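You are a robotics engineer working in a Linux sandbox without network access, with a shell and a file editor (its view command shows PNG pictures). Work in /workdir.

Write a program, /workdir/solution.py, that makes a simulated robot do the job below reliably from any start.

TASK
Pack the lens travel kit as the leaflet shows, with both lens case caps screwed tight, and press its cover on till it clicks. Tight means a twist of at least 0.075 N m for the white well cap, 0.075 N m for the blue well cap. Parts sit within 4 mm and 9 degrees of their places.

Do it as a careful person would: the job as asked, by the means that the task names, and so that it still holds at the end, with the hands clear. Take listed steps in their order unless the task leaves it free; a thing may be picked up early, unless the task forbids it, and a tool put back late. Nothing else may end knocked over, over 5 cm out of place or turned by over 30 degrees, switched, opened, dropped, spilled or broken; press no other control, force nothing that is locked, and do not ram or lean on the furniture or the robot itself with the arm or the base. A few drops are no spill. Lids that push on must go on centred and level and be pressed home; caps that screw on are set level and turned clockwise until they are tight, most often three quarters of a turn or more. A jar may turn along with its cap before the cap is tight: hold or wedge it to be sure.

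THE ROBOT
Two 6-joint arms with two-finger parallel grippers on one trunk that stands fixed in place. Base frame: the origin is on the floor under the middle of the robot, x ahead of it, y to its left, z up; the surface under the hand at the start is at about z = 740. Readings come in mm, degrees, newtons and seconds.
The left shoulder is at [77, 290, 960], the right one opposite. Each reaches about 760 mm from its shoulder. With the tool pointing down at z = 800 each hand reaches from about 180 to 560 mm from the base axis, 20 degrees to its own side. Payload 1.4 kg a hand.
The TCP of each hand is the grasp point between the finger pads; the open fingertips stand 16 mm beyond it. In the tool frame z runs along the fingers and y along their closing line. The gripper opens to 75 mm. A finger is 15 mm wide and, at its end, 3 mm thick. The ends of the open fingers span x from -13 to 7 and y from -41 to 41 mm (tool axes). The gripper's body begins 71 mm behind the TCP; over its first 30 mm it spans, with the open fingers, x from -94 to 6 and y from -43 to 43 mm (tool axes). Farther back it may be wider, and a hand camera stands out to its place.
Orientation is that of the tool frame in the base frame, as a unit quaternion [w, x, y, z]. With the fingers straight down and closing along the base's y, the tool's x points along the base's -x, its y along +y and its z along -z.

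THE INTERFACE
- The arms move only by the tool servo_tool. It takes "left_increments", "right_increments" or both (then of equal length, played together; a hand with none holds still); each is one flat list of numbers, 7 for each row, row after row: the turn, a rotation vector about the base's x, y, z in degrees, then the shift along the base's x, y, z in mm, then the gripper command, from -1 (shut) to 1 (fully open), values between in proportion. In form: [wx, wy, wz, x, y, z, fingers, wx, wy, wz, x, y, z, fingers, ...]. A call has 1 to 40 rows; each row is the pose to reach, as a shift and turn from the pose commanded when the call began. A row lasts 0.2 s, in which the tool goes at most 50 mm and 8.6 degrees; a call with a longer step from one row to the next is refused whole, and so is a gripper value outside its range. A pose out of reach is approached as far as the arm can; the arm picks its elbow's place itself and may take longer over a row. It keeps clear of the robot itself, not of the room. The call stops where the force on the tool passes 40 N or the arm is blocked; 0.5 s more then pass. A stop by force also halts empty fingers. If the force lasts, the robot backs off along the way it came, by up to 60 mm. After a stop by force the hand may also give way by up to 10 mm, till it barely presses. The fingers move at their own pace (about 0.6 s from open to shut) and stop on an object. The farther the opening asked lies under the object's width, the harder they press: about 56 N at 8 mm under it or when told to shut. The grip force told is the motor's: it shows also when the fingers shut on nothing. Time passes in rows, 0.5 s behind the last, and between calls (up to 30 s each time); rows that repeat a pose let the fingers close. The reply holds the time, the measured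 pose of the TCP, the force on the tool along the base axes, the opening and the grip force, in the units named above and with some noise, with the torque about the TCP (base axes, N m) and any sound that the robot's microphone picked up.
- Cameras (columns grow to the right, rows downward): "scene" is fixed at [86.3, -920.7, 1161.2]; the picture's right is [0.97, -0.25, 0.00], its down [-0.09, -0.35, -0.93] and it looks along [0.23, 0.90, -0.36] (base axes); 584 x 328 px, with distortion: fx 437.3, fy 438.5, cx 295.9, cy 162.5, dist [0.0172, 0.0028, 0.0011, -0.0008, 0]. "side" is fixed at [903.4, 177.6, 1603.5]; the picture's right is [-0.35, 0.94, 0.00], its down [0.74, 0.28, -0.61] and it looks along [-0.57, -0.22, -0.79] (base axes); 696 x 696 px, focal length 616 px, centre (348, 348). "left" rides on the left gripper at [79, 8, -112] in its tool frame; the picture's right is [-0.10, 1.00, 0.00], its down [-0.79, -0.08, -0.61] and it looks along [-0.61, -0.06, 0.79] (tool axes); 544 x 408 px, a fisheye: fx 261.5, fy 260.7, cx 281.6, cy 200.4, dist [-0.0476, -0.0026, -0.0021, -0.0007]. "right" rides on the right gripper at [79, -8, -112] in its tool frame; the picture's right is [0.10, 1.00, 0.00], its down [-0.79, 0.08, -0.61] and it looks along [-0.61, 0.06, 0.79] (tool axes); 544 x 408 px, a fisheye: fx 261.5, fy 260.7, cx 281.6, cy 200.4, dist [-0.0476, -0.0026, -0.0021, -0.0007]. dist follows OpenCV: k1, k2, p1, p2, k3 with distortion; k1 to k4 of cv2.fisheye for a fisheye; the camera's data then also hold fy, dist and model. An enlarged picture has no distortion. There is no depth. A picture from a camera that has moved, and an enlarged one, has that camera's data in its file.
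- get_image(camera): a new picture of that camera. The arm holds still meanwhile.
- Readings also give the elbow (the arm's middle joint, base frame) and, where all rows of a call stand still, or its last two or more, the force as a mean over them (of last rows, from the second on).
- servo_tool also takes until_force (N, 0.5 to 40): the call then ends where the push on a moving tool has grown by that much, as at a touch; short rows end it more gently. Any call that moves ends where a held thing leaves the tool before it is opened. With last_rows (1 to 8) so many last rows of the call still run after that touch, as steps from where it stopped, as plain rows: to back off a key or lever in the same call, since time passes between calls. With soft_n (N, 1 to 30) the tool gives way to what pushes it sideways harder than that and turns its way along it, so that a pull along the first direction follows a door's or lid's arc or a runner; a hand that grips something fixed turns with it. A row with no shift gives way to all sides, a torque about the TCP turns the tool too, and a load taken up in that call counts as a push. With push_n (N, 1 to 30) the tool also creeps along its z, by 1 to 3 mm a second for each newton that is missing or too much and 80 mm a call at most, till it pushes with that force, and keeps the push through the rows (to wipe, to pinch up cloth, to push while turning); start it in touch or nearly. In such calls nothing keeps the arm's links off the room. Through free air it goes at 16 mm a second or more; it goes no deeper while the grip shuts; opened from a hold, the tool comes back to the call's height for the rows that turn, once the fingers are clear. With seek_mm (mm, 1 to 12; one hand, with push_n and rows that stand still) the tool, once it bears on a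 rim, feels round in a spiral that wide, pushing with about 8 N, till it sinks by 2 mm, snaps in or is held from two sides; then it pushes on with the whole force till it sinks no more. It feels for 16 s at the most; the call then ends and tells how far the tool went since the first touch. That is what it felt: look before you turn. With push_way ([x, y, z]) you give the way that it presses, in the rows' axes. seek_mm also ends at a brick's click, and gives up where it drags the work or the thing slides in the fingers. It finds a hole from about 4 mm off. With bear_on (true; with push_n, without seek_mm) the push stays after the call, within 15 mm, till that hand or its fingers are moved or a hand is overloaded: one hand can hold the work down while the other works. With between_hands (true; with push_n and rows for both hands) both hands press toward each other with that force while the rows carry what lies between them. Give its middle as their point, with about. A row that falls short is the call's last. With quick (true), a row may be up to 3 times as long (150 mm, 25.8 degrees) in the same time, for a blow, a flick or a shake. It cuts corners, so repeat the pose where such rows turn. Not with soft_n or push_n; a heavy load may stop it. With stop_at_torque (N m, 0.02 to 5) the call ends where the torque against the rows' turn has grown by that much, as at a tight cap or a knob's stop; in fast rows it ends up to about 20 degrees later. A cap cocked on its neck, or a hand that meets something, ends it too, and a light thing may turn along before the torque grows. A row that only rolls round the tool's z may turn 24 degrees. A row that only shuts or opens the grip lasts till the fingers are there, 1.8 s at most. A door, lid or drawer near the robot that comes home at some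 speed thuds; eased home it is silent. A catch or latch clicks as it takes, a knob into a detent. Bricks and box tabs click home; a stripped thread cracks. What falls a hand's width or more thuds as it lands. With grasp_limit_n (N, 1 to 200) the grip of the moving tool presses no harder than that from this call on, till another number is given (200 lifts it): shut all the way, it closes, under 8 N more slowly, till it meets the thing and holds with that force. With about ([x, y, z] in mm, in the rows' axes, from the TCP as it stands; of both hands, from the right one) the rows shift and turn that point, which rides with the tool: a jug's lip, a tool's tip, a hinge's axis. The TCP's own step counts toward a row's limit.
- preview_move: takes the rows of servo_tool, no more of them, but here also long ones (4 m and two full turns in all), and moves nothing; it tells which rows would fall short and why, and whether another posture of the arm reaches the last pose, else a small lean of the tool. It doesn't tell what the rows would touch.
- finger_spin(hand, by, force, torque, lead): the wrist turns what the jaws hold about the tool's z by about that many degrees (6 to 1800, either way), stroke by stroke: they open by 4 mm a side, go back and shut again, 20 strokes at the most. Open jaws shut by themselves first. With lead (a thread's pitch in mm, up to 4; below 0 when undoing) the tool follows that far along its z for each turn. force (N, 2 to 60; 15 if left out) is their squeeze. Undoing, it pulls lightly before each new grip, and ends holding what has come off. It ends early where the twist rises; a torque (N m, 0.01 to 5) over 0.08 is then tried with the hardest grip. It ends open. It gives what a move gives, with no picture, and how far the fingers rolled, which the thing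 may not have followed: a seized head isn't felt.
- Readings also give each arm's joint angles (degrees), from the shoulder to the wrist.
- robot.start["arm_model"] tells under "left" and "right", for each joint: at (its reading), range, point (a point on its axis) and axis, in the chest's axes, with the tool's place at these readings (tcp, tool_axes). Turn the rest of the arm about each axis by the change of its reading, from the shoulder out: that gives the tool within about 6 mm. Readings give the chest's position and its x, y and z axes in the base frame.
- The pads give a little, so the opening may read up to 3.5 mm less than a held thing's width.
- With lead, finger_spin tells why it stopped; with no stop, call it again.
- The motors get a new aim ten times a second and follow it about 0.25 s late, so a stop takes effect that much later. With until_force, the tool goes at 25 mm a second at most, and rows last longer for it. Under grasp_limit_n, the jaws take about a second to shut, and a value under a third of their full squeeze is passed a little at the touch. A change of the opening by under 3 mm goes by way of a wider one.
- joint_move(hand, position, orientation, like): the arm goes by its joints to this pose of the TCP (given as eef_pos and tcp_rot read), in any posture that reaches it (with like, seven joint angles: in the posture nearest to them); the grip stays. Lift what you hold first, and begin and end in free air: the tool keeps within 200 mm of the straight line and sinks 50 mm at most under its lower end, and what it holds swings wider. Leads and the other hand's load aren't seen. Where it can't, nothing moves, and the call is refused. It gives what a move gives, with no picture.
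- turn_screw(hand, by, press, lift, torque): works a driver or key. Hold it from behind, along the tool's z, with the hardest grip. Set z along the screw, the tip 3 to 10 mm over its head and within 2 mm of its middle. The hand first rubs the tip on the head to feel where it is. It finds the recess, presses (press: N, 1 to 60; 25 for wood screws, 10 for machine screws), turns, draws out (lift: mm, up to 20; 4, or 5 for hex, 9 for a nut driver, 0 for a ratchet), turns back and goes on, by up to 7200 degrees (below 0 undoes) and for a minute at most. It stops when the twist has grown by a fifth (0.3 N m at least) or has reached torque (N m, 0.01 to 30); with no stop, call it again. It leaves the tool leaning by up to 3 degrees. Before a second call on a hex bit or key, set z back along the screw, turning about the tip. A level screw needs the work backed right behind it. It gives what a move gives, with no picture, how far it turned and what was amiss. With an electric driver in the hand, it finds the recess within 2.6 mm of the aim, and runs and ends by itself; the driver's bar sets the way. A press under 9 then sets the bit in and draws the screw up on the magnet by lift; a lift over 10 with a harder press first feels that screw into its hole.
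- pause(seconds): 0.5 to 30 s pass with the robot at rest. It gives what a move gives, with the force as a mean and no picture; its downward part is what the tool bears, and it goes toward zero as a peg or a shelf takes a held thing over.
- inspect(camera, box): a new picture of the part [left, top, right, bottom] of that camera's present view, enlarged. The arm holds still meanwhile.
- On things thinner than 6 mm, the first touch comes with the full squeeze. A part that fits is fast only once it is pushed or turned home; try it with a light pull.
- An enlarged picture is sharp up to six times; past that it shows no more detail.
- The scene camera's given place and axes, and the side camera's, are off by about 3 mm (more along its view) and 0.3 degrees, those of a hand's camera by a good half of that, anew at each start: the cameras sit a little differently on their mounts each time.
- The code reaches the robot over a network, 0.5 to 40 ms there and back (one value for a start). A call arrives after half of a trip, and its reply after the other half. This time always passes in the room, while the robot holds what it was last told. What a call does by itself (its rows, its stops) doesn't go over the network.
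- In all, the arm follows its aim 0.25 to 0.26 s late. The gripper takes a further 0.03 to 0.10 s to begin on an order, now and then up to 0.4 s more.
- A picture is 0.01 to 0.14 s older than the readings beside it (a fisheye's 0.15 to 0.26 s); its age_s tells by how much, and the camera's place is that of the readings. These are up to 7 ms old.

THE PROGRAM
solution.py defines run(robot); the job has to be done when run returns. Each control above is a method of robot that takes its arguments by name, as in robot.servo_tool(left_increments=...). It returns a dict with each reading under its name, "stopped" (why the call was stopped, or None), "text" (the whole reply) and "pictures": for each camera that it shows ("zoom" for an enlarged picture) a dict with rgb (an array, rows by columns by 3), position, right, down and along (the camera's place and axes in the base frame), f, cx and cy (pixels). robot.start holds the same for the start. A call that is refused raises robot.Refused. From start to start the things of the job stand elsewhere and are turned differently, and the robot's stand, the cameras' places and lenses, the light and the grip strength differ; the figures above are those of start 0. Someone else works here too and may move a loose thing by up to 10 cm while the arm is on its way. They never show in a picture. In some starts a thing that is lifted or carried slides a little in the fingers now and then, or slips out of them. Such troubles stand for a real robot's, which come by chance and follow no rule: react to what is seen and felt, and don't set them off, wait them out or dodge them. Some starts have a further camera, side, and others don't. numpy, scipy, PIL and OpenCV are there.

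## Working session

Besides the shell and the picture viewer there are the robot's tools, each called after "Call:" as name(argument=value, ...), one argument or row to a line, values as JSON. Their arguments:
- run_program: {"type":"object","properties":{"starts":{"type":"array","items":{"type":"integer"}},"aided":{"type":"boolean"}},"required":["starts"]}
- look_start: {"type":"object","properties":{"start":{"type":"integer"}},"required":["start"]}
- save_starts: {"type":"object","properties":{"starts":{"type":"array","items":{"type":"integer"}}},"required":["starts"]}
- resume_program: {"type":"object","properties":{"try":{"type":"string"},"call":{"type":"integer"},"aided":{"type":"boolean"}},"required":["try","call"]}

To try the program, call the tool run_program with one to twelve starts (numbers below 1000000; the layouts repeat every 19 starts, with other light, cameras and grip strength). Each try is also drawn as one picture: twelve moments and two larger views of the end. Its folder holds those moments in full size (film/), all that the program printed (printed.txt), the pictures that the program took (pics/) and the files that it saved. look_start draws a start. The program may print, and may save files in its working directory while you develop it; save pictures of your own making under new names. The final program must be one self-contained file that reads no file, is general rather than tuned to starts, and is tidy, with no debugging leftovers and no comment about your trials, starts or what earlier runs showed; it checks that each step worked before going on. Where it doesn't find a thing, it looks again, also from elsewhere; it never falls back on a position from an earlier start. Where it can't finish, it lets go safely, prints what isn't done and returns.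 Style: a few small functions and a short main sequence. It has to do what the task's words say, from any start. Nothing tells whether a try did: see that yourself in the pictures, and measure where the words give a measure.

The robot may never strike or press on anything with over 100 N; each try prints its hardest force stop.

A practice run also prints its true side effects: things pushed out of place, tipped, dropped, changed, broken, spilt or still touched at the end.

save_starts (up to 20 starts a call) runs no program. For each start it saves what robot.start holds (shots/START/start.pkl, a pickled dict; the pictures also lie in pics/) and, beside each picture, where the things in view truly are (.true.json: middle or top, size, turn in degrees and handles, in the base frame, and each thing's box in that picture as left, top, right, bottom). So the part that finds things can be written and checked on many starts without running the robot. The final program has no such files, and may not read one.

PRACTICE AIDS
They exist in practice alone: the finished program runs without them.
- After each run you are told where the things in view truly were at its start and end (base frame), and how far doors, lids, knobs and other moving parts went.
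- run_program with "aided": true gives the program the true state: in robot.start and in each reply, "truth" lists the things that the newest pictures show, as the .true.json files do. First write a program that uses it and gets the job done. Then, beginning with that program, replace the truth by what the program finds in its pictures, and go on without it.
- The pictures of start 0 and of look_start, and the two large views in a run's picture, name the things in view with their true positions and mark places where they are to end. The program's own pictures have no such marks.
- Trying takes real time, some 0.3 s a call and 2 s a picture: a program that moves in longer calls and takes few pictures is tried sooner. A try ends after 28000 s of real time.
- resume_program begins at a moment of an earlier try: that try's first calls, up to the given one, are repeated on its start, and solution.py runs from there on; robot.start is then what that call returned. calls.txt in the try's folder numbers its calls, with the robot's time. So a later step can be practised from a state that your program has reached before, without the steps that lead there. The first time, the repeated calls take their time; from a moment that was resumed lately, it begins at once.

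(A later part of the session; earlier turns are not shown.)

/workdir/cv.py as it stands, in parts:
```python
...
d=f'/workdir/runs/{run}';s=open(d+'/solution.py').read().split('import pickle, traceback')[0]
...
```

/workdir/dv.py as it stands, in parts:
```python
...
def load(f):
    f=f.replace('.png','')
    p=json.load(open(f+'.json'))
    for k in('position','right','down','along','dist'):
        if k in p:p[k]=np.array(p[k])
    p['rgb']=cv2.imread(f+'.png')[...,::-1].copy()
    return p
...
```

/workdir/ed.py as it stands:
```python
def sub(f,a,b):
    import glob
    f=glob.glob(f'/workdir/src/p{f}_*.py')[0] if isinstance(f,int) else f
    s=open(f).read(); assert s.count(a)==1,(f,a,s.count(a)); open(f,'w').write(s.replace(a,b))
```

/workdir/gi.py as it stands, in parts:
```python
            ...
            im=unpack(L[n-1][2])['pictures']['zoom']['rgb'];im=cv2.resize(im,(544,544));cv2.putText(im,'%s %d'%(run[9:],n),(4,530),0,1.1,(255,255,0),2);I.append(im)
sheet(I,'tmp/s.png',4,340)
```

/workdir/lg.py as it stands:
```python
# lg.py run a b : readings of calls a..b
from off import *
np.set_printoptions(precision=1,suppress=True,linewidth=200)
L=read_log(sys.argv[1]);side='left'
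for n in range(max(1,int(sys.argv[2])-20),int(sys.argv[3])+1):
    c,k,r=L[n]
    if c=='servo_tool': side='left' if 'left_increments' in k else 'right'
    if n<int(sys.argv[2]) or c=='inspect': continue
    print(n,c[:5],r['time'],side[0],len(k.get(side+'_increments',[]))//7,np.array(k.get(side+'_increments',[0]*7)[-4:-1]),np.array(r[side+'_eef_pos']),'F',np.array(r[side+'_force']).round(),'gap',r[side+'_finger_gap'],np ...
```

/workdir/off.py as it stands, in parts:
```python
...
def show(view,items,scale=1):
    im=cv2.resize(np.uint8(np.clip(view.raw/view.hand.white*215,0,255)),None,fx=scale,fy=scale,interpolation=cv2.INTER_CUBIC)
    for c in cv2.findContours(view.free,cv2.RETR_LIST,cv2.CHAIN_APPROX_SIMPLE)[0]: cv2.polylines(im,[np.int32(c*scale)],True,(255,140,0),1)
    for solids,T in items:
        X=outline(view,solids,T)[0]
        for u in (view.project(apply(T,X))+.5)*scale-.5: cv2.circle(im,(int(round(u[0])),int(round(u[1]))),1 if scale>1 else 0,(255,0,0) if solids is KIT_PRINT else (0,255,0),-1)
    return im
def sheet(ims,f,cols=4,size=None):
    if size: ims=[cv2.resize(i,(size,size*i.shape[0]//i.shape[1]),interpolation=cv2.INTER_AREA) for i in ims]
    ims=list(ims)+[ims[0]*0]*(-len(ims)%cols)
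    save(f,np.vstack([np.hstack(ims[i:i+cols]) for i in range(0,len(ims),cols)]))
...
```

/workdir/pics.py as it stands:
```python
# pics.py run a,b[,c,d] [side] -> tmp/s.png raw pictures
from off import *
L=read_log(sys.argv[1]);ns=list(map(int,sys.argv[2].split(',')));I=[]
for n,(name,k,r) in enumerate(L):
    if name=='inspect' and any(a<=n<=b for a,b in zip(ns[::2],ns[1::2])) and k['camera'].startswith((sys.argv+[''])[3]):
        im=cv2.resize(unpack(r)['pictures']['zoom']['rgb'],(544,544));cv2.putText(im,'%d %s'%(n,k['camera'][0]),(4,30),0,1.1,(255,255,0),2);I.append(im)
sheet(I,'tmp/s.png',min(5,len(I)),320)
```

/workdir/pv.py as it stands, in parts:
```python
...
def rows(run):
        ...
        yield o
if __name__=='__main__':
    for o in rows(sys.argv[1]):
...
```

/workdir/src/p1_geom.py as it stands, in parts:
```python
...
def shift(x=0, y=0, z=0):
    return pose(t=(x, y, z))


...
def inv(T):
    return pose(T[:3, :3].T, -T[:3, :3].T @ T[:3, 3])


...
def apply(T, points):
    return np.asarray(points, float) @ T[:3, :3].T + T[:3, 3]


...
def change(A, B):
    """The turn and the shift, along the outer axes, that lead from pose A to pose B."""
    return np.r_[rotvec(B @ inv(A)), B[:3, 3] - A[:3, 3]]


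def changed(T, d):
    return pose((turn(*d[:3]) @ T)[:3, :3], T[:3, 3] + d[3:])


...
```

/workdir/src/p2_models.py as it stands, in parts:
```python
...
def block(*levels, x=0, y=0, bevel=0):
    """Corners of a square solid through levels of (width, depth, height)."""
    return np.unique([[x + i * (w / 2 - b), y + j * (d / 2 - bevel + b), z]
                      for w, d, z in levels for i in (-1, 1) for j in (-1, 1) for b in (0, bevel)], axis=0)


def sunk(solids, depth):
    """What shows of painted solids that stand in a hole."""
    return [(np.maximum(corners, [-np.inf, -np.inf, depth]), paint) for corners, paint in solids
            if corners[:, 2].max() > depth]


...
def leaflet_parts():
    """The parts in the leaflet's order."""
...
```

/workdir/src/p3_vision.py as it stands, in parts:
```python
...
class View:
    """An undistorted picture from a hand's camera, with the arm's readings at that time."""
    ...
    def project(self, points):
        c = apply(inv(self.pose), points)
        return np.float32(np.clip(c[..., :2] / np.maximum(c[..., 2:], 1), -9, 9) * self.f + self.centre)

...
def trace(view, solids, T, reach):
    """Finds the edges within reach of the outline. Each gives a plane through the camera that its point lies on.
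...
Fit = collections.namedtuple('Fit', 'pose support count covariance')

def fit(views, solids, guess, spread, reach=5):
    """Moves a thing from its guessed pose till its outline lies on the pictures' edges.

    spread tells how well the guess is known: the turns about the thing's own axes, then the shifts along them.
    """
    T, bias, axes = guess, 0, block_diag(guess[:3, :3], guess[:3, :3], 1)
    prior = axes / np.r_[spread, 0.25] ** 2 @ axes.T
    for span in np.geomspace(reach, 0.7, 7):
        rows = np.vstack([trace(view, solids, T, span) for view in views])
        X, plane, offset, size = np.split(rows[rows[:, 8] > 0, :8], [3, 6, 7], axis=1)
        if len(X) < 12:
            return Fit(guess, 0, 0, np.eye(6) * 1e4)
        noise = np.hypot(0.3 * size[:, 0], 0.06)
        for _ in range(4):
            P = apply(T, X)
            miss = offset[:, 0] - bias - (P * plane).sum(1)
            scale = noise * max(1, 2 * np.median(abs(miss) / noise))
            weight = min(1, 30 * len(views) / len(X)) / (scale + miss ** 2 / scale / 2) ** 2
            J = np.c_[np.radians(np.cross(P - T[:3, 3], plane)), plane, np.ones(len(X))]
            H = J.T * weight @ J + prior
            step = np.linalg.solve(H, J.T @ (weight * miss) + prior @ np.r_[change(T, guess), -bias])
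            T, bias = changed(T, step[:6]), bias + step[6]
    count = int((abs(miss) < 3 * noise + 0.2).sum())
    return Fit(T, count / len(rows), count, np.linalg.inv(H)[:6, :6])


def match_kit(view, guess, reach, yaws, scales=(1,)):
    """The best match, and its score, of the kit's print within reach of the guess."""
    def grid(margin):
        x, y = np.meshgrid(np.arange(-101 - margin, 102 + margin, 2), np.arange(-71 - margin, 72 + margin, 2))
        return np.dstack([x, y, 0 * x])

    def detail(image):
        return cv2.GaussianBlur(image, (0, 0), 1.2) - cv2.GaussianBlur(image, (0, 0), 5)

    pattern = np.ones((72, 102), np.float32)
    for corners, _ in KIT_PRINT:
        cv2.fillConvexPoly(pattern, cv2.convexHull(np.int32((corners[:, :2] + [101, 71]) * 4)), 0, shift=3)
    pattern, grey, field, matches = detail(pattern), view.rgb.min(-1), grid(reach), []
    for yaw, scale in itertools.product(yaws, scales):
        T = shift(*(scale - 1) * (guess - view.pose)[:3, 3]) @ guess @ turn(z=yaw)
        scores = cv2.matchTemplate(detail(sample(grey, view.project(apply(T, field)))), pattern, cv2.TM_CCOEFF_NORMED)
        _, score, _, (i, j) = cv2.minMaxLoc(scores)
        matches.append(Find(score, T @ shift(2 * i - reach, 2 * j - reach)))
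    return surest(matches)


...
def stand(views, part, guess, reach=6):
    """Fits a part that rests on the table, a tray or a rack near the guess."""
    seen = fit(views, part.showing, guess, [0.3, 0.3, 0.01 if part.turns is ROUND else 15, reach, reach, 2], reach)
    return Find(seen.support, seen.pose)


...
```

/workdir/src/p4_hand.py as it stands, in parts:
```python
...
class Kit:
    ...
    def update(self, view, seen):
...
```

```bash
cd /workdir; python3 - <<'E'
from ed import sub
s=open('src/p3_vision.py').read()
a=s.index('def fit(');b=s.index('def match_kit')
new='''def fit(views, solids, guess, spread, reach=5):
    """Moves a thing from its guessed pose till its outline lies on the pictures' edges.

    spread tells how well the guess is known: the turns about the thing's own axes, then the shifts along them.
    Each picture may show the thing a little fatter or leaner, and the cameras of all but the first may be a little off.
    """
    T, flaws, axes = guess, np.zeros(4 * len(views)), block_diag(guess[:3, :3], guess[:3, :3], np.eye(4 * len(views)))
    prior = axes / np.r_[spread, BIAS, [0.001] * 3, [BIAS, SLACK, SLACK, SLACK] * (len(views) - 1)] ** 2 @ axes.T
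    for span in np.geomspace(reach, 0.7, 7):
        traces = [trace(view, solids, T, span) for view in views]
        edges = [rows[rows[:, 8] > 0] for rows in traces]
        X, plane, offset, size = np.split(np.vstack(edges)[:, :8], [3, 6, 7], axis=1)
        if len(X) < 12:
            return Fit(guess, 0, 0, np.eye(6) * 1e4)
        noise, by_view = np.hypot(0.3 * size[:, 0], NOISE), block_diag(*(rows[:, [8, 3, 4, 5]] for rows in edges))
        for _ in range(4):
            P = apply(T, X)
            miss = offset[:, 0] - by_view @ flaws - (P * plane).sum(1)
            scale = noise * max(1, 2 * np.median(abs(miss) / noise))
            weight = min(1, WORTH * len(views) / len(X)) / (scale + miss ** 2 / scale / 2) ** 2
            J = np.c_[np.radians(np.cross(P - T[:3, 3], plane)), plane, by_view]
            H = J.T * weight @ J + prior
            step = np.linalg.solve(H, J.T @ (weight * miss) + prior @ np.r_[change(T, guess), -flaws])
            T, flaws = changed(T, step[:6]), flaws + step[6:]
    count = int((abs(miss) < 3 * noise + 0.2).sum())
    return Fit(T, count / sum(map(len, traces)), count, np.linalg.inv(H)[:6, :6])


'''
open('src/p3_vision.py','w').write(s[:a]+new+s[b:])
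E
cat > t12.py <<'E'
import off
from off import *
np.set_printoptions(precision=1,suppress=True,linewidth=200,sign=' ',floatmode='fixed')
def mk(d):
    v=View.__new__(View);v.__dict__.update(d);v.raw=cv2.imdecode(d['png'],1);v.free=cv2.imdecode(d['free'],0);v.rgb=cv2.GaussianBlur(np.float32(v.raw/d['white']),(0,0),.8)
    v.hand=type('H',(),dict(white=d['white'],side=d['side']));return v
P={p.name:p for p in leaflet_parts()}
def cases():
    for f in sorted(glob.glob('tmp/cv_*.pkl')):
        for o in pickle.load(open(f,'rb')):
            if o['home'] and len(o['held'])>1:
                h=o['home'][0];o['err']=lambda held,h=h:(h['tool']@held-h['seat'])[2,3]+.7
                if o['err'](o['held0'])<12: yield o
def report(D):
    for k in sorted(D):
        v=np.array(D[k]);print('%-8s'%k,len(v),'mean',v.mean(0),'sd',v.std(0),'max',abs(v).max(0))
if __name__=='__main__':
  SET=[(.25,.001,.06,30),(.25,.4,.06,30),(.25,1,.06,30),(.4,.6,.12,30),(.12,.6,.06,30)]
  D=collections.defaultdict(list)
  for o in cases():
    p=P[o['name']];row=[o['err'](o['held0'])]
    if sys.argv[1]=='held':
        c=o['held'][1];V=[mk(d) for d in c['views']];row.append(o['err'](c['held']))
    else: c=o['pre'];V=[mk(d) for d in c['views']]
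    for off.BIAS,off.SLACK,off.NOISE,off.WORTH in SET:
        if sys.argv[1]=='held':
            s=max((fit(V,c['solids'],c['guess'],c['spread'],r) for r in(3,9)),key=lambda f:f.count);row.append(o['err'](inv(c['tool'])@s.pose))
        else:
            T=stand(V[::-1],p,stand(V[:1],p,o['T0'],8).pose,8).pose;row.append(row[0]+(T-o['T'])[2,3])
    if sys.argv[1]!='held': row.append(row[0]+(o['T0']-o['T'])[2,3])
    D[o['name'].split()[-1]].append(row)
  report(D)
E
export OMP_NUM_THREADS=1; time (python3 t12.py held > tmp/a.txt & python3 t12.py pre > tmp/b.txt; wait); cat tmp/a.txt tmp/b.txt
```

```text
blister  87 mean [-1.6  0.2  0.2  0.2 -0.1  0.1  0.0] sd [ 1.8  1.8  1.7  1.4  1.4  1.4  1.3] max [ 5.6  7.6  6.5  6.0  6.1  6.0  6.3]
bottle   39 mean [ 0.5 -0.0 -0.0  0.3  0.7  0.5  0.5] sd [ 1.1  0.4  0.4  0.5  0.7  0.6  0.6] max [ 2.6  1.1  1.1  1.4  2.1  1.7  1.7]
cap      20 mean [ 1.7  1.8  2.0  1.9  1.8  1.7  1.8] sd [ 1.7  1.7  2.1  2.1  1.7  1.5  1.8] max [ 6.7  5.9  9.4  9.0  6.9  5.1  7.3]
case     11 mean [ 0.3 -0.2 -0.2 -0.1 -0.0 -0.1 -0.1] sd [ 1.4  0.4  0.5  0.4  0.4  0.4  0.4] max [ 3.4  0.8  0.8  0.8  0.8  0.8  0.7]
cover    10 mean [-1.1  0.1 -0.3 -0.4 -0.3 -0.5  0.0] sd [ 1.0  0.8  1.1  1.1  1.1  1.1  1.2] max [ 3.2  1.7  2.5  2.4  2.4  2.5  2.3]
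mirror   10 mean [-0.3 -0.3 -0.2 -0.3 -0.6 -0.4 -0.5] sd [ 1.1  0.8  0.9  0.8  0.8  0.7  0.8] max [ 2.0  1.7  2.4  2.2  2.3  2.1  2.7]
tube     10 mean [-0.5 -0.8 -0.8 -0.4 -0.5 -0.3 -0.5] sd [ 1.5  0.7  0.8  0.5  0.6  0.5  0.5] max [ 3.8  2.7  2.7  0.9  1.2  1.0  1.0]
wand     10 mean [ 0.2 -0.3 -0.2 -0.3 -0.4 -0.3 -0.4] sd [ 1.2  0.4  0.5  0.5  0.5  0.5  0.5] max [ 1.8  1.2  1.3  1.3  1.1  1.3  1.4]
wipes    8 mean [-0.1  0.2  0.2  0.3  0.5  0.3  0.1] sd [ 0.7  0.6  0.5  0.9  1.0  1.0  0.8] max [ 1.4  0.8  0.8  1.7  1.7  1.9  1.5]
blister  87 mean [-1.6 -1.4 -2.1 -2.2 -2.2 -1.7 -0.7] sd [ 1.8  1.9  1.6  1.6  1.5  1.5  1.4] max [ 5.6  5.6  4.8  4.7  5.2  3.9  4.7]
bottle   39 mean [ 0.5  0.4  1.1  1.1  1.2  1.0  0.7] sd [ 1.1  1.1  0.8  0.8  0.8  0.8  1.3] max [ 2.6  2.7  2.7  2.8  2.7  2.7  4.8]
cap      20 mean [ 1.7  1.7  2.1  2.5  2.4  2.3  2.4] sd [ 1.7  1.7  1.7  1.9  1.8  1.9  1.7] max [ 6.7  6.9  8.3  9.5  9.0  8.8  9.1]
case     11 mean [ 0.3  0.4  0.9  0.9  0.9  1.0 -0.8] sd [ 1.4  1.4  0.7  0.8  0.8  0.7  0.9] max [ 3.4  3.1  2.3  2.7  2.6  2.7  1.8]
cover    10 mean [-1.1 -1.0 -1.0 -0.9 -1.2 -0.0  0.8] sd [ 1.0  0.9  0.8  0.8  0.8  1.6  1.2] max [ 3.2  2.6  2.3  2.2  2.5  4.5  2.5]
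mirror   10 mean [-0.3 -0.6 -0.7 -0.7 -0.5 -0.8 -1.0] sd [ 1.1  1.2  1.1  1.2  1.3  1.3  0.8] max [ 2.0  2.0  2.6  2.6  2.4  2.9  2.2]
tube     10 mean [-0.5 -0.4 -1.0 -1.1 -0.8 -1.2 -0.6] sd [ 1.5  1.4  1.6  1.8  1.7  1.0  0.9] max [ 3.8  3.7  4.1  4.8  3.9  3.0  2.5]
wand     10 mean [ 0.2  0.2  0.3  0.7  0.6  0.4 -0.0] sd [ 1.2  1.3  0.7  0.6  0.4  0.6  1.1] max [ 1.8  2.2  1.3  1.5  1.4  1.4  1.6]
wipes    8 mean [-0.1 -0.1  0.1  0.3  0.4  0.0  0.6] sd [ 0.7  0.6  0.7  0.7  0.8  0.6  0.8] max [ 1.4  1.3  1.4  1.6  2.1  1.1  2.0]
real	0m59.458s
user	1m52.101s
sys	0m0.542s
```

```bash
cd /workdir && python3 - <<'E'
from ed import sub
sub(3,"np.r_[spread, BIAS, [0.001] * 3, [BIAS, SLACK, SLACK, SLACK] * (len(views) - 1)]","np.r_[spread, 0.2, 0.001, 0.001, 0.001, [0.2, 0.5, 0.5, 0.5] * (len(views) - 1)]")
sub(3,"NOISE","0.06");sub(3,"WORTH","30")
E
cat > q.py <<'E'
from t12 import *
I=[]
for o in cases():
    if 'blister' not in o['name']: continue
    c=o['held'][1];V=[mk(d) for d in c['views']]
    S=[fit(V,c['solids'],c['guess'],c['spread'],r) for r in(3,9)];s=max(S,key=lambda f:f.count);e=o['err'](inv(c['tool'])@s.pose)
    if abs(e)>2.5:
        print(o['run'],c['n'],'e0 %.1f'%o['err'](o['held0']),[('%.1f'%o['err'](inv(c['tool'])@f.pose),f.count) for f in S],np.sqrt(np.diag(s.covariance)),change(c['guess'],s.pose))
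        for v in V:
            im=show(v,[(c['solids'],s.pose)],2);u=np.int32(np.clip(v.project(apply(s.pose,[0,0,15]))*2,280,1088-280));im=im[u[1]-280:u[1]+280,u[0]-280:u[0]+280].copy();cv2.putText(im,'%s %d %.1f'%(o['run'][-2:],c['n'],e),(4,30),0,1.1,(255,255,0),2);I.append(im)
sheet(I,'tmp/s.png',4,440)
E
python3 q.py
```

```text
031_start41 518 e0 -2.7 [('-3.6', 70), ('-3.8', 68)] [ 1.4  0.3  0.1  0.1  0.4  1.3] [-0.2  0.0 -0.0 -0.0 -1.1 -1.4]
031_start41 548 e0 -2.1 [('-3.4', 73), ('-3.2', 73)] [ 1.8  0.3  0.1  0.1  0.4  1.1] [ 0.0  0.1 -0.0 -0.2 -1.2 -1.5]
031_start46 515 e0 2.3 [('3.5', 60), ('3.5', 60)] [ 1.2  0.8  0.1  0.3  0.4  1.2] [ 0.4 -0.6  0.0  0.0 -0.6  0.9]
031_start51 484 e0 -4.0 [('-6.2', 81), ('-6.2', 82)] [ 0.2  0.5  0.1  0.7  0.1  0.5] [-0.1  0.1  0.0 -1.3  0.3 -2.0]
031_start53 465 e0 3.2 [('3.9', 43), ('5.3', 48)] [ 1.3  0.2  0.1  0.1  0.8  0.5] [ 0.2  0.2 -0.0  0.0  2.0  2.0]
031_start54 489 e0 3.5 [('3.4', 71), ('3.3', 71)] [ 1.2  0.3  0.1  0.1  0.3  0.5] [-0.5 -0.1 -0.0 -0.0 -0.3 -0.6]
031_start55 487 e0 2.4 [('2.7', 86), ('2.8', 87)] [ 0.2  0.3  0.1  0.4  0.1  0.4] [-0.5 -1.6 -0.0  0.4  0.3  0.2]
```

View /workdir/tmp/s.png

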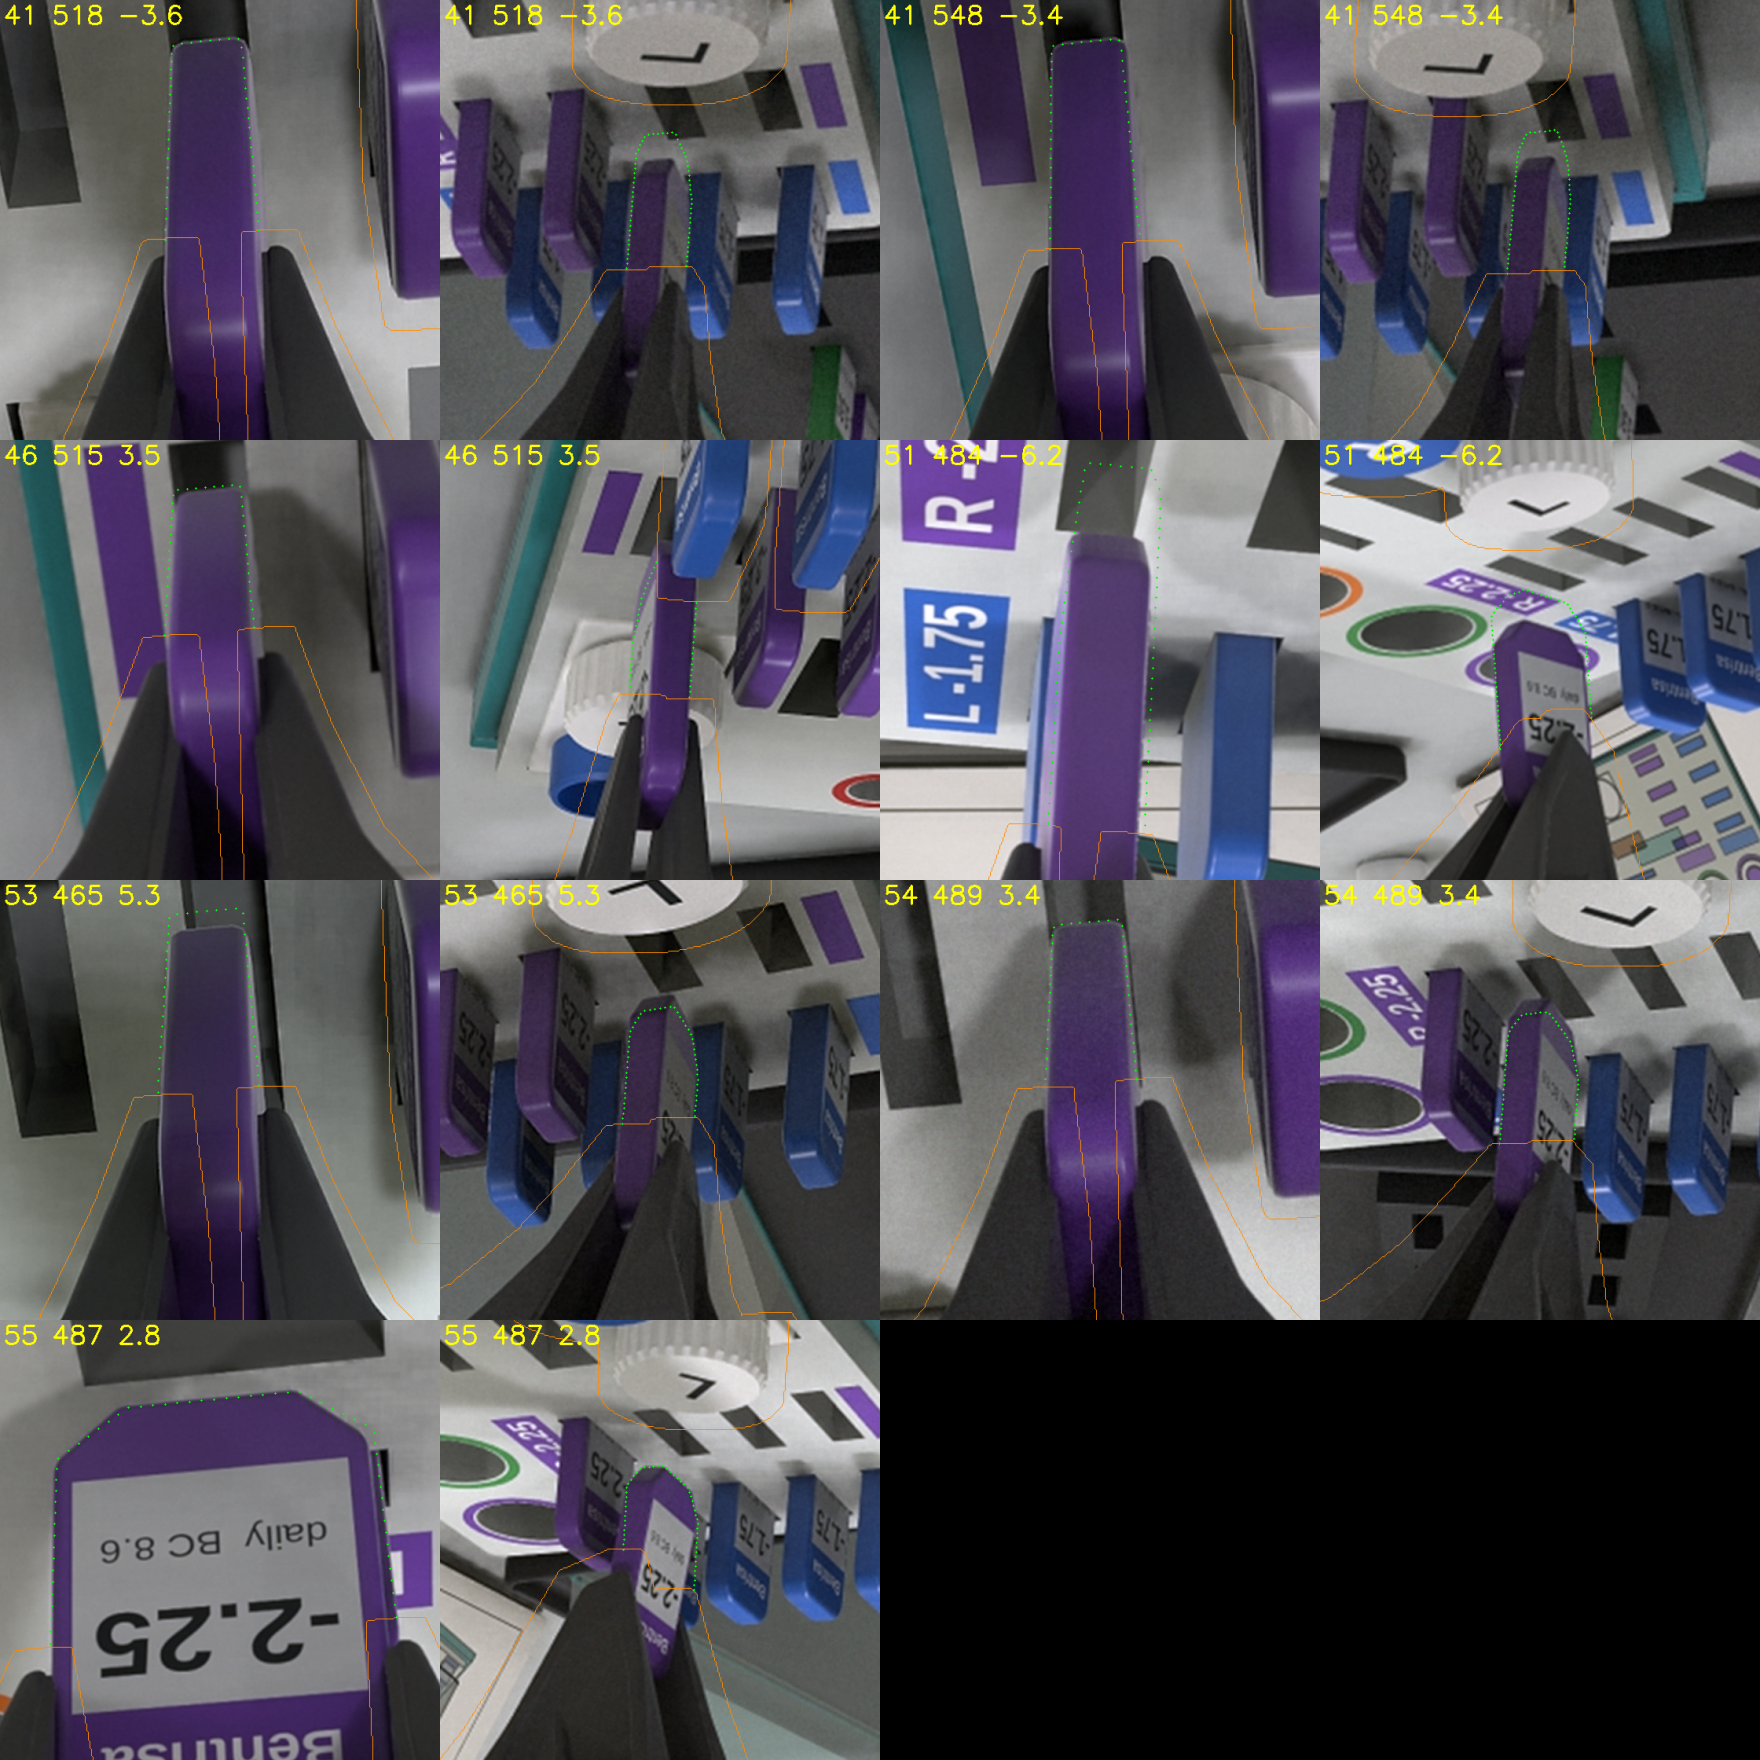

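```bash
cd /workdir && cat > q.py <<'E'
from t12 import *
D=collections.defaultdict(list)
def bl(paint,w,t,h,w2): return [(block((16,6,0),(w,t,6),(w,t,h-4),(w-2,t,h-1),(w2,t-.5,h),bevel=.3),paint)]
for o in cases():
    p=P[o['name']]
    if sys.argv[1]=='held':
        c=o['held'][1];V=[mk(d) for d in c['views']];e=lambda f:o['err'](inv(c['tool'])@f.pose)
        S={(z,r):fit(V,c['solids'],c['guess']@shift(z=z),c['spread'],r) for z,r in((0,3),(0,9),(4,3),(-4,3),(8,4),(-8,4))}
        best=lambda ks,w:e(S[max(ks,key=lambda k:S[k].count-w*abs(k[0]))]);K=list(S)
        D[o['name'].split()[-1]].append([best(K[:1],0),best(K[:2],0),best(K[:4],.5),best(K[:4],1),best(K,.5),best(K,1)])
    elif 'blister' in p.name:
        c=o['pre'];V=[mk(d) for d in c['views']];row=[]
        for m in((28,6.5,46,21),(27.6,6.5,46,21),(27.2,6.5,46,21),(28,6.5,45.3,21),(27.6,6.8,46,20),(27.6,6.2,46,20)):
            p.showing=sunk(bl(p.paint,*m),12);T=stand(V[::-1],p,stand(V[:1],p,o['T0'],8).pose,8).pose;row.append(o['err'](o['held0'])+(T-o['T'])[2,3])
        D[p.paint].append(row)
report(D)
E
export OMP_NUM_THREADS=1; (python3 q.py held > tmp/a.txt & python3 q.py pre > tmp/b.txt; wait); cat tmp/a.txt tmp/b.txt
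```

```text
blister  87 mean [-0.0  0.2  0.2  0.2  0.2  0.2] sd [ 1.6  1.4  1.1  1.1  1.1  1.1] max [ 6.2  6.2  5.3  5.3  5.3  5.3]
bottle   39 mean [ 0.4  0.4  0.4  0.4  0.4  0.4] sd [ 0.6  0.6  0.6  0.6  0.6  0.6] max [ 1.7  1.5  1.5  1.5  1.5  1.5]
cap      20 mean [ 1.9  1.9  1.4  1.5  0.6  0.7] sd [ 2.0  2.0  1.7  1.7  2.0  2.0] max [ 8.9  8.9  5.0  5.0  3.7  3.7]
case     11 mean [-0.1 -0.1 -0.2 -0.2 -0.2 -0.2] sd [ 0.4  0.4  0.5  0.5  0.5  0.5] max [ 0.8  0.8  1.1  1.1  1.1  1.1]
cover    10 mean [-0.1 -0.2 -0.3 -0.2 -0.3 -0.2] sd [ 0.9  1.1  1.2  1.1  1.2  1.1] max [ 1.7  2.4  2.4  2.4  2.4  2.4]
mirror   10 mean [-0.4 -0.5 -0.4 -0.3 -0.4 -0.3] sd [ 0.7  0.8  0.9  0.9  0.9  0.9] max [ 2.3  2.3  2.3  2.3  2.3  2.3]
tube     10 mean [-0.4 -0.4 -0.3 -0.4 -0.3 -0.4] sd [ 0.5  0.5  0.5  0.5  0.5  0.5] max [ 1.0  1.0  1.0  1.0  1.0  1.0]
wand     10 mean [-0.3 -0.3 -0.3 -0.3 -0.3 -0.3] sd [ 0.5  0.5  0.5  0.5  0.5  0.5] max [ 1.4  1.4  1.4  1.4  1.4  1.4]
wipes    8 mean [ 0.3  0.3  0.3  0.3 -0.7  0.3] sd [ 0.9  0.9  0.9  0.9  2.7  0.9] max [ 1.6  1.6  1.6  1.6  7.4  1.6]
blue     43 mean [-2.1 -1.0  0.2 -1.0 -0.6 -1.3] sd [ 1.3  1.0  1.3  0.9  0.8  1.1] max [ 4.4  3.0  4.4  3.0  3.0  3.2]
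purple   44 mean [-1.9 -1.1  0.0 -1.1 -0.8 -1.5] sd [ 1.9  1.5  1.5  1.4  1.3  1.7] max [ 4.5  3.6  4.0  3.4  3.6  4.1]
```

```bash
cd /workdir && cat > q.py <<'E'
from off import *
I=[]
for st in (7,8,14,15):
    p=pickle.load(open(f'shots/{st}/start.pkl','rb'))['pictures']['scene'];im=cv2.resize(p['rgb'],None,fx=3,fy=3,interpolation=cv2.INTER_CUBIC);im=np.uint8(255*(im/255)**.6)
    R=np.array([p['right'],p['down'],p['along']]);K=np.array([[p['f'],0,p['cx']],[0,p['fy'],p['cy']],[0,0,1]])
    pr=lambda X:np.int32(cv2.projectPoints((np.array(X,float)-p['position'])@R.T,np.zeros(3),np.zeros(3),K,np.array(p['dist'],float))[0][:,0]*3)
    for z,c in((850,(255,0,0)),(890,(0,255,0))): cv2.polylines(im,[pr([[140,-400,z],[140,400,z],[-60,400,z],[-60,-400,z]])],True,c,1)
    I.append(im[300:,:1100])
sheet(I,'tmp/s.png',2,900)
E
python3 q.py
```

```text
(no output)
```

View /workdir/tmp/s.png

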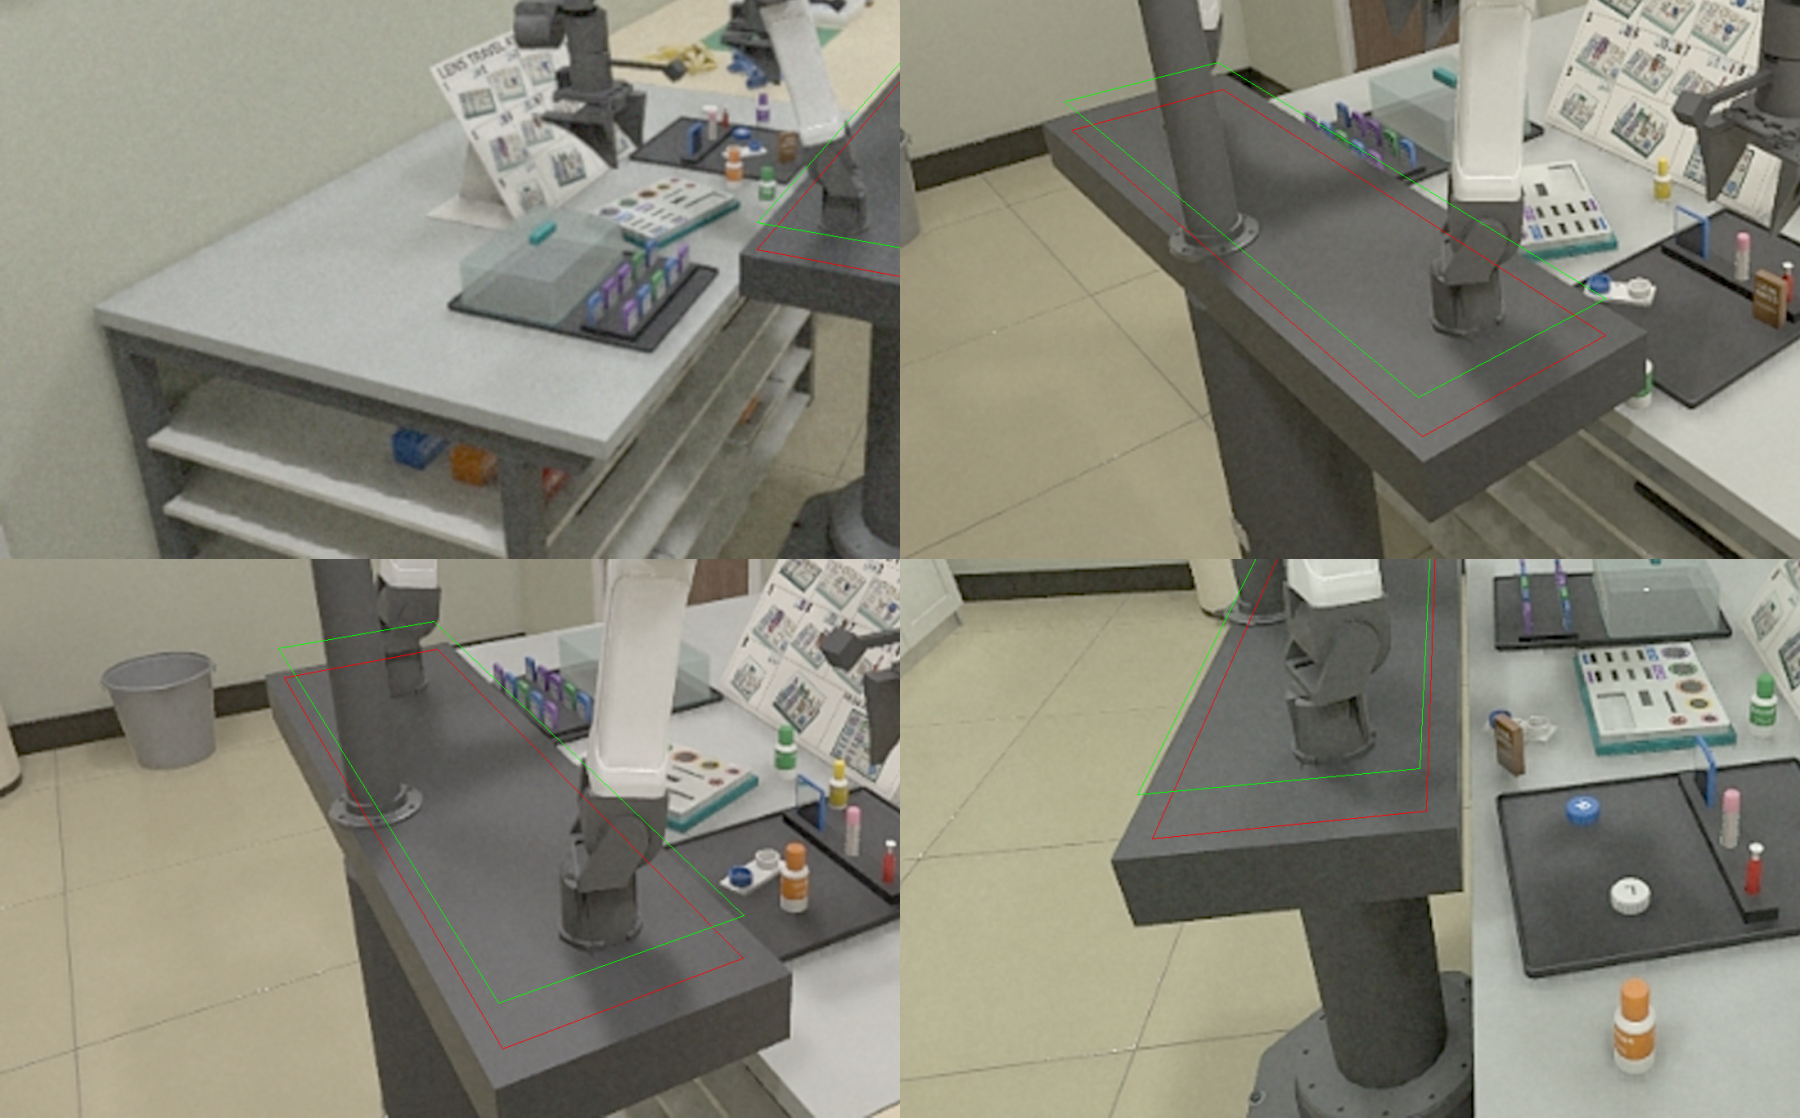

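```bash
cd /workdir; for x in "42 712 801" "55 713 799"; do set -- $x; echo "--- $1"; awk "/^== .* $2 /{f=1} /^== .* $3 /{f=0} f" runs/031_start$1/printed.txt | grep -v " kit \|rest" | grep -v "find [^s]" | tr -s ' ' | cut -c1-130 | head -44; done; python3 lg.py 031_start42 718 727 j;  python3 pics.py 031_start42 714,726
```

```text
--- 42
== saline bottle 712 right cost 1.6 width 19 tilt 25 z 68 [ 594.92 -178.43 745.86] 
 pre 0.96 0.93 [-0.07 -0.12 0. -2.76 -0.95 0.71] z 746.6
 pre 0.96 0.91 [ 0.04 -0.1 0. -0. -0.31 0.52] z 747.1
 settle [-2.65 -1.67 -7. ] e 60
 settle [ 3.08 -0.4 5.61] e 63
 settle [-2. -1.32 -6.27] e 61
 settle [2.09 0.14 3.54] e 63
 settle [-3.08 0.05 -4.56] e 61
The saline bottle: something is in the way of the right hand.
TROUBLE 725
 find saline bottle 0.92 [ 593. -179. 744.]
== saline bottle 768 right cost 1.6 width 19 tilt 25 z 68 [ 593.23 -179.31 744.28] 
 pre 0.97 0.93 [ 0.01 -0.15 0. -0.78 -0.34 1.95] z 746.2
 pre 0.96 0.92 [ 0.04 -0.2 0. -0.06 -0.09 0.5 ] z 746.7
 settle [-0.83 0.12 -4.61] e 60
 settle [ 0.14 -0.33 2.01] e 62
 gap 17.6 60.0
 seen 0.76 [264] [ 0.28 -0.42 0. 0.58 -0.03 -0.39]
 seen 0.84 [263, 238] [-0.18 0.09 0. 0.72 0.97 -1.25]
 peck [0 0] [0. 0.] [-0.64 -0.47 0.24 -0.66 -2.14 -0.54]
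 home [-0.28 -0.4 0.12 -0.98 -1.39 -0.65]
 seen 0.79 [279, 245] [-0.94 -0.12 0.01 0.29 -0.53 -0.02]
--- 55
== saline bottle 713 right cost 70.4 width 29 tilt 68 z 65 [ 824.89 -243.91 741.59] HOP
 pre 0.91 0.86 [ 0.15 0.1 -0. -0.99 -2.59 -2.24] z 739.4
 pre 0.89 0.78 [ 0.03 0.14 0. 1.7 2.55 -3.59] z 735.8
== saline bottle 724 right cost 82.6 width 29 tilt 68 z 65 [ 825.61 -243.95 735.76] HOP
 pre 0.82 0.82 [-0.04 -0.05 -0. -0.84 2.12 3.59] z 739.4
 pre 0.84 0.72 [ 0.02 0.11 0. 0.41 0.33 -0.31] z 739.0
 settle [-10.92 6.48 -31.77] e 21
 settle [ -6.63 3.09 -29.77] e 30
 settle [ -4.04 -2.2 -29.67] e 34
 settle [ -2.32 -3. -29.39] e 37
 settle [ -1.59 -2.97 -28.91] e 37
The saline bottle: something is in the way of the right hand.
TROUBLE 735
 find saline bottle 0.46 [ 813. -250. 745.]
== saline bottle 775 right cost 26.1 width 19 tilt 68 z 63 [ 812.85 -249.59 745. ] HOP
 pre 0.87 0.89 [-0.08 0.03 0. 11.15 5.84 -5.53] z 739.5
 pre 0.80 0.73 [ 0.06 0.03 -0. -0.13 0.02 0.16] z 739.6
== saline bottle 785 right cost 72.2 width 29 tilt 68 z 65 [ 823.87 -243.72 739.64] HOP
 pre 0.94 0.88 [ 0.18 -0.02 -0. 1.19 -2.16 -0.2 ] z 739.4
 pre 0.93 0.83 [ 0.06 -0.02 -0. 0.48 0.48 -0.6 ] z 738.8
 settle [ -4.35 -0.37 -15. ] e 26
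 settle [-1.84 -0.27 -7.01] e 28
 settle [-0.38 -0.8 -0.94] e 28
 gap 0.0 36.2
The saline bottle: the fingers missed it.
TROUBLE 797
GIVEUP skip
718 servo 1076.1 r 5 [ -3.2   1.1 -50.7] [ 598.  -176.2  853.1] F [4. 0. 1.] gap 37.7 [12. 54.  0. 55. 44. 86. -1.]  
719 pause 1077.1 r 0 [0 0 0] [ 598.  -176.2  853.2] F [4. 1. 0.] gap 37.7 [12. 54.  0. 55. 44. 86. -1.]  
721 servo 1079.2 r 7 [  0.4   0.9 -39.5] [ 601.7 -173.1  825.8] F [-0.  0.  1.] gap 37.7 [12. 56.  0. 60. 38. 86. -1.]  
722 servo 1081.1 r 7 [-2.1 -1.3 -5. ] [ 596.2 -175.4  813.1] F [2. 0. 1.] gap 37.7 [12. 55.  0. 63. 35. 86. -1.]  
723 servo 1083.0 r 7 [ 2.7 -1.5  4.5] [ 601.5 -175.4  825.1] F [ 0. -0.  1.] gap 37.7 [12. 55.  0. 61. 37. 86. -1.]  
724 servo 1085.0 r 7 [-1.4 -1.9 -5. ] [ 597.5 -177.3  815.2] F [-0.  0. -0.] gap 37.7 [12. 55.  0. 63. 35. 86. -1.]  
725 servo 1086.9 r 7 [ 1.8 -0.4  2.8] [ 602.7 -177.3  823.4] F [10.  2. -0.] gap 37.7 [12. 55.  0. 60. 36. 86. -1.]  
726 servo 1088.0 r 2 [0. 0. 0.] [ 601.5 -177.2  820.7] F [-2. -0. -0.] gap 45.6 [12. 56.  0. 61. 36. 86. -1.]  
727 servo 1090.2 r 8 [ 1.6  2.3 66.1] [ 600.1 -175.4  877.2] F [-2. -0. -0.] gap 45.6 [12. 54.  0. 52. 48. 86. -1.]  
```

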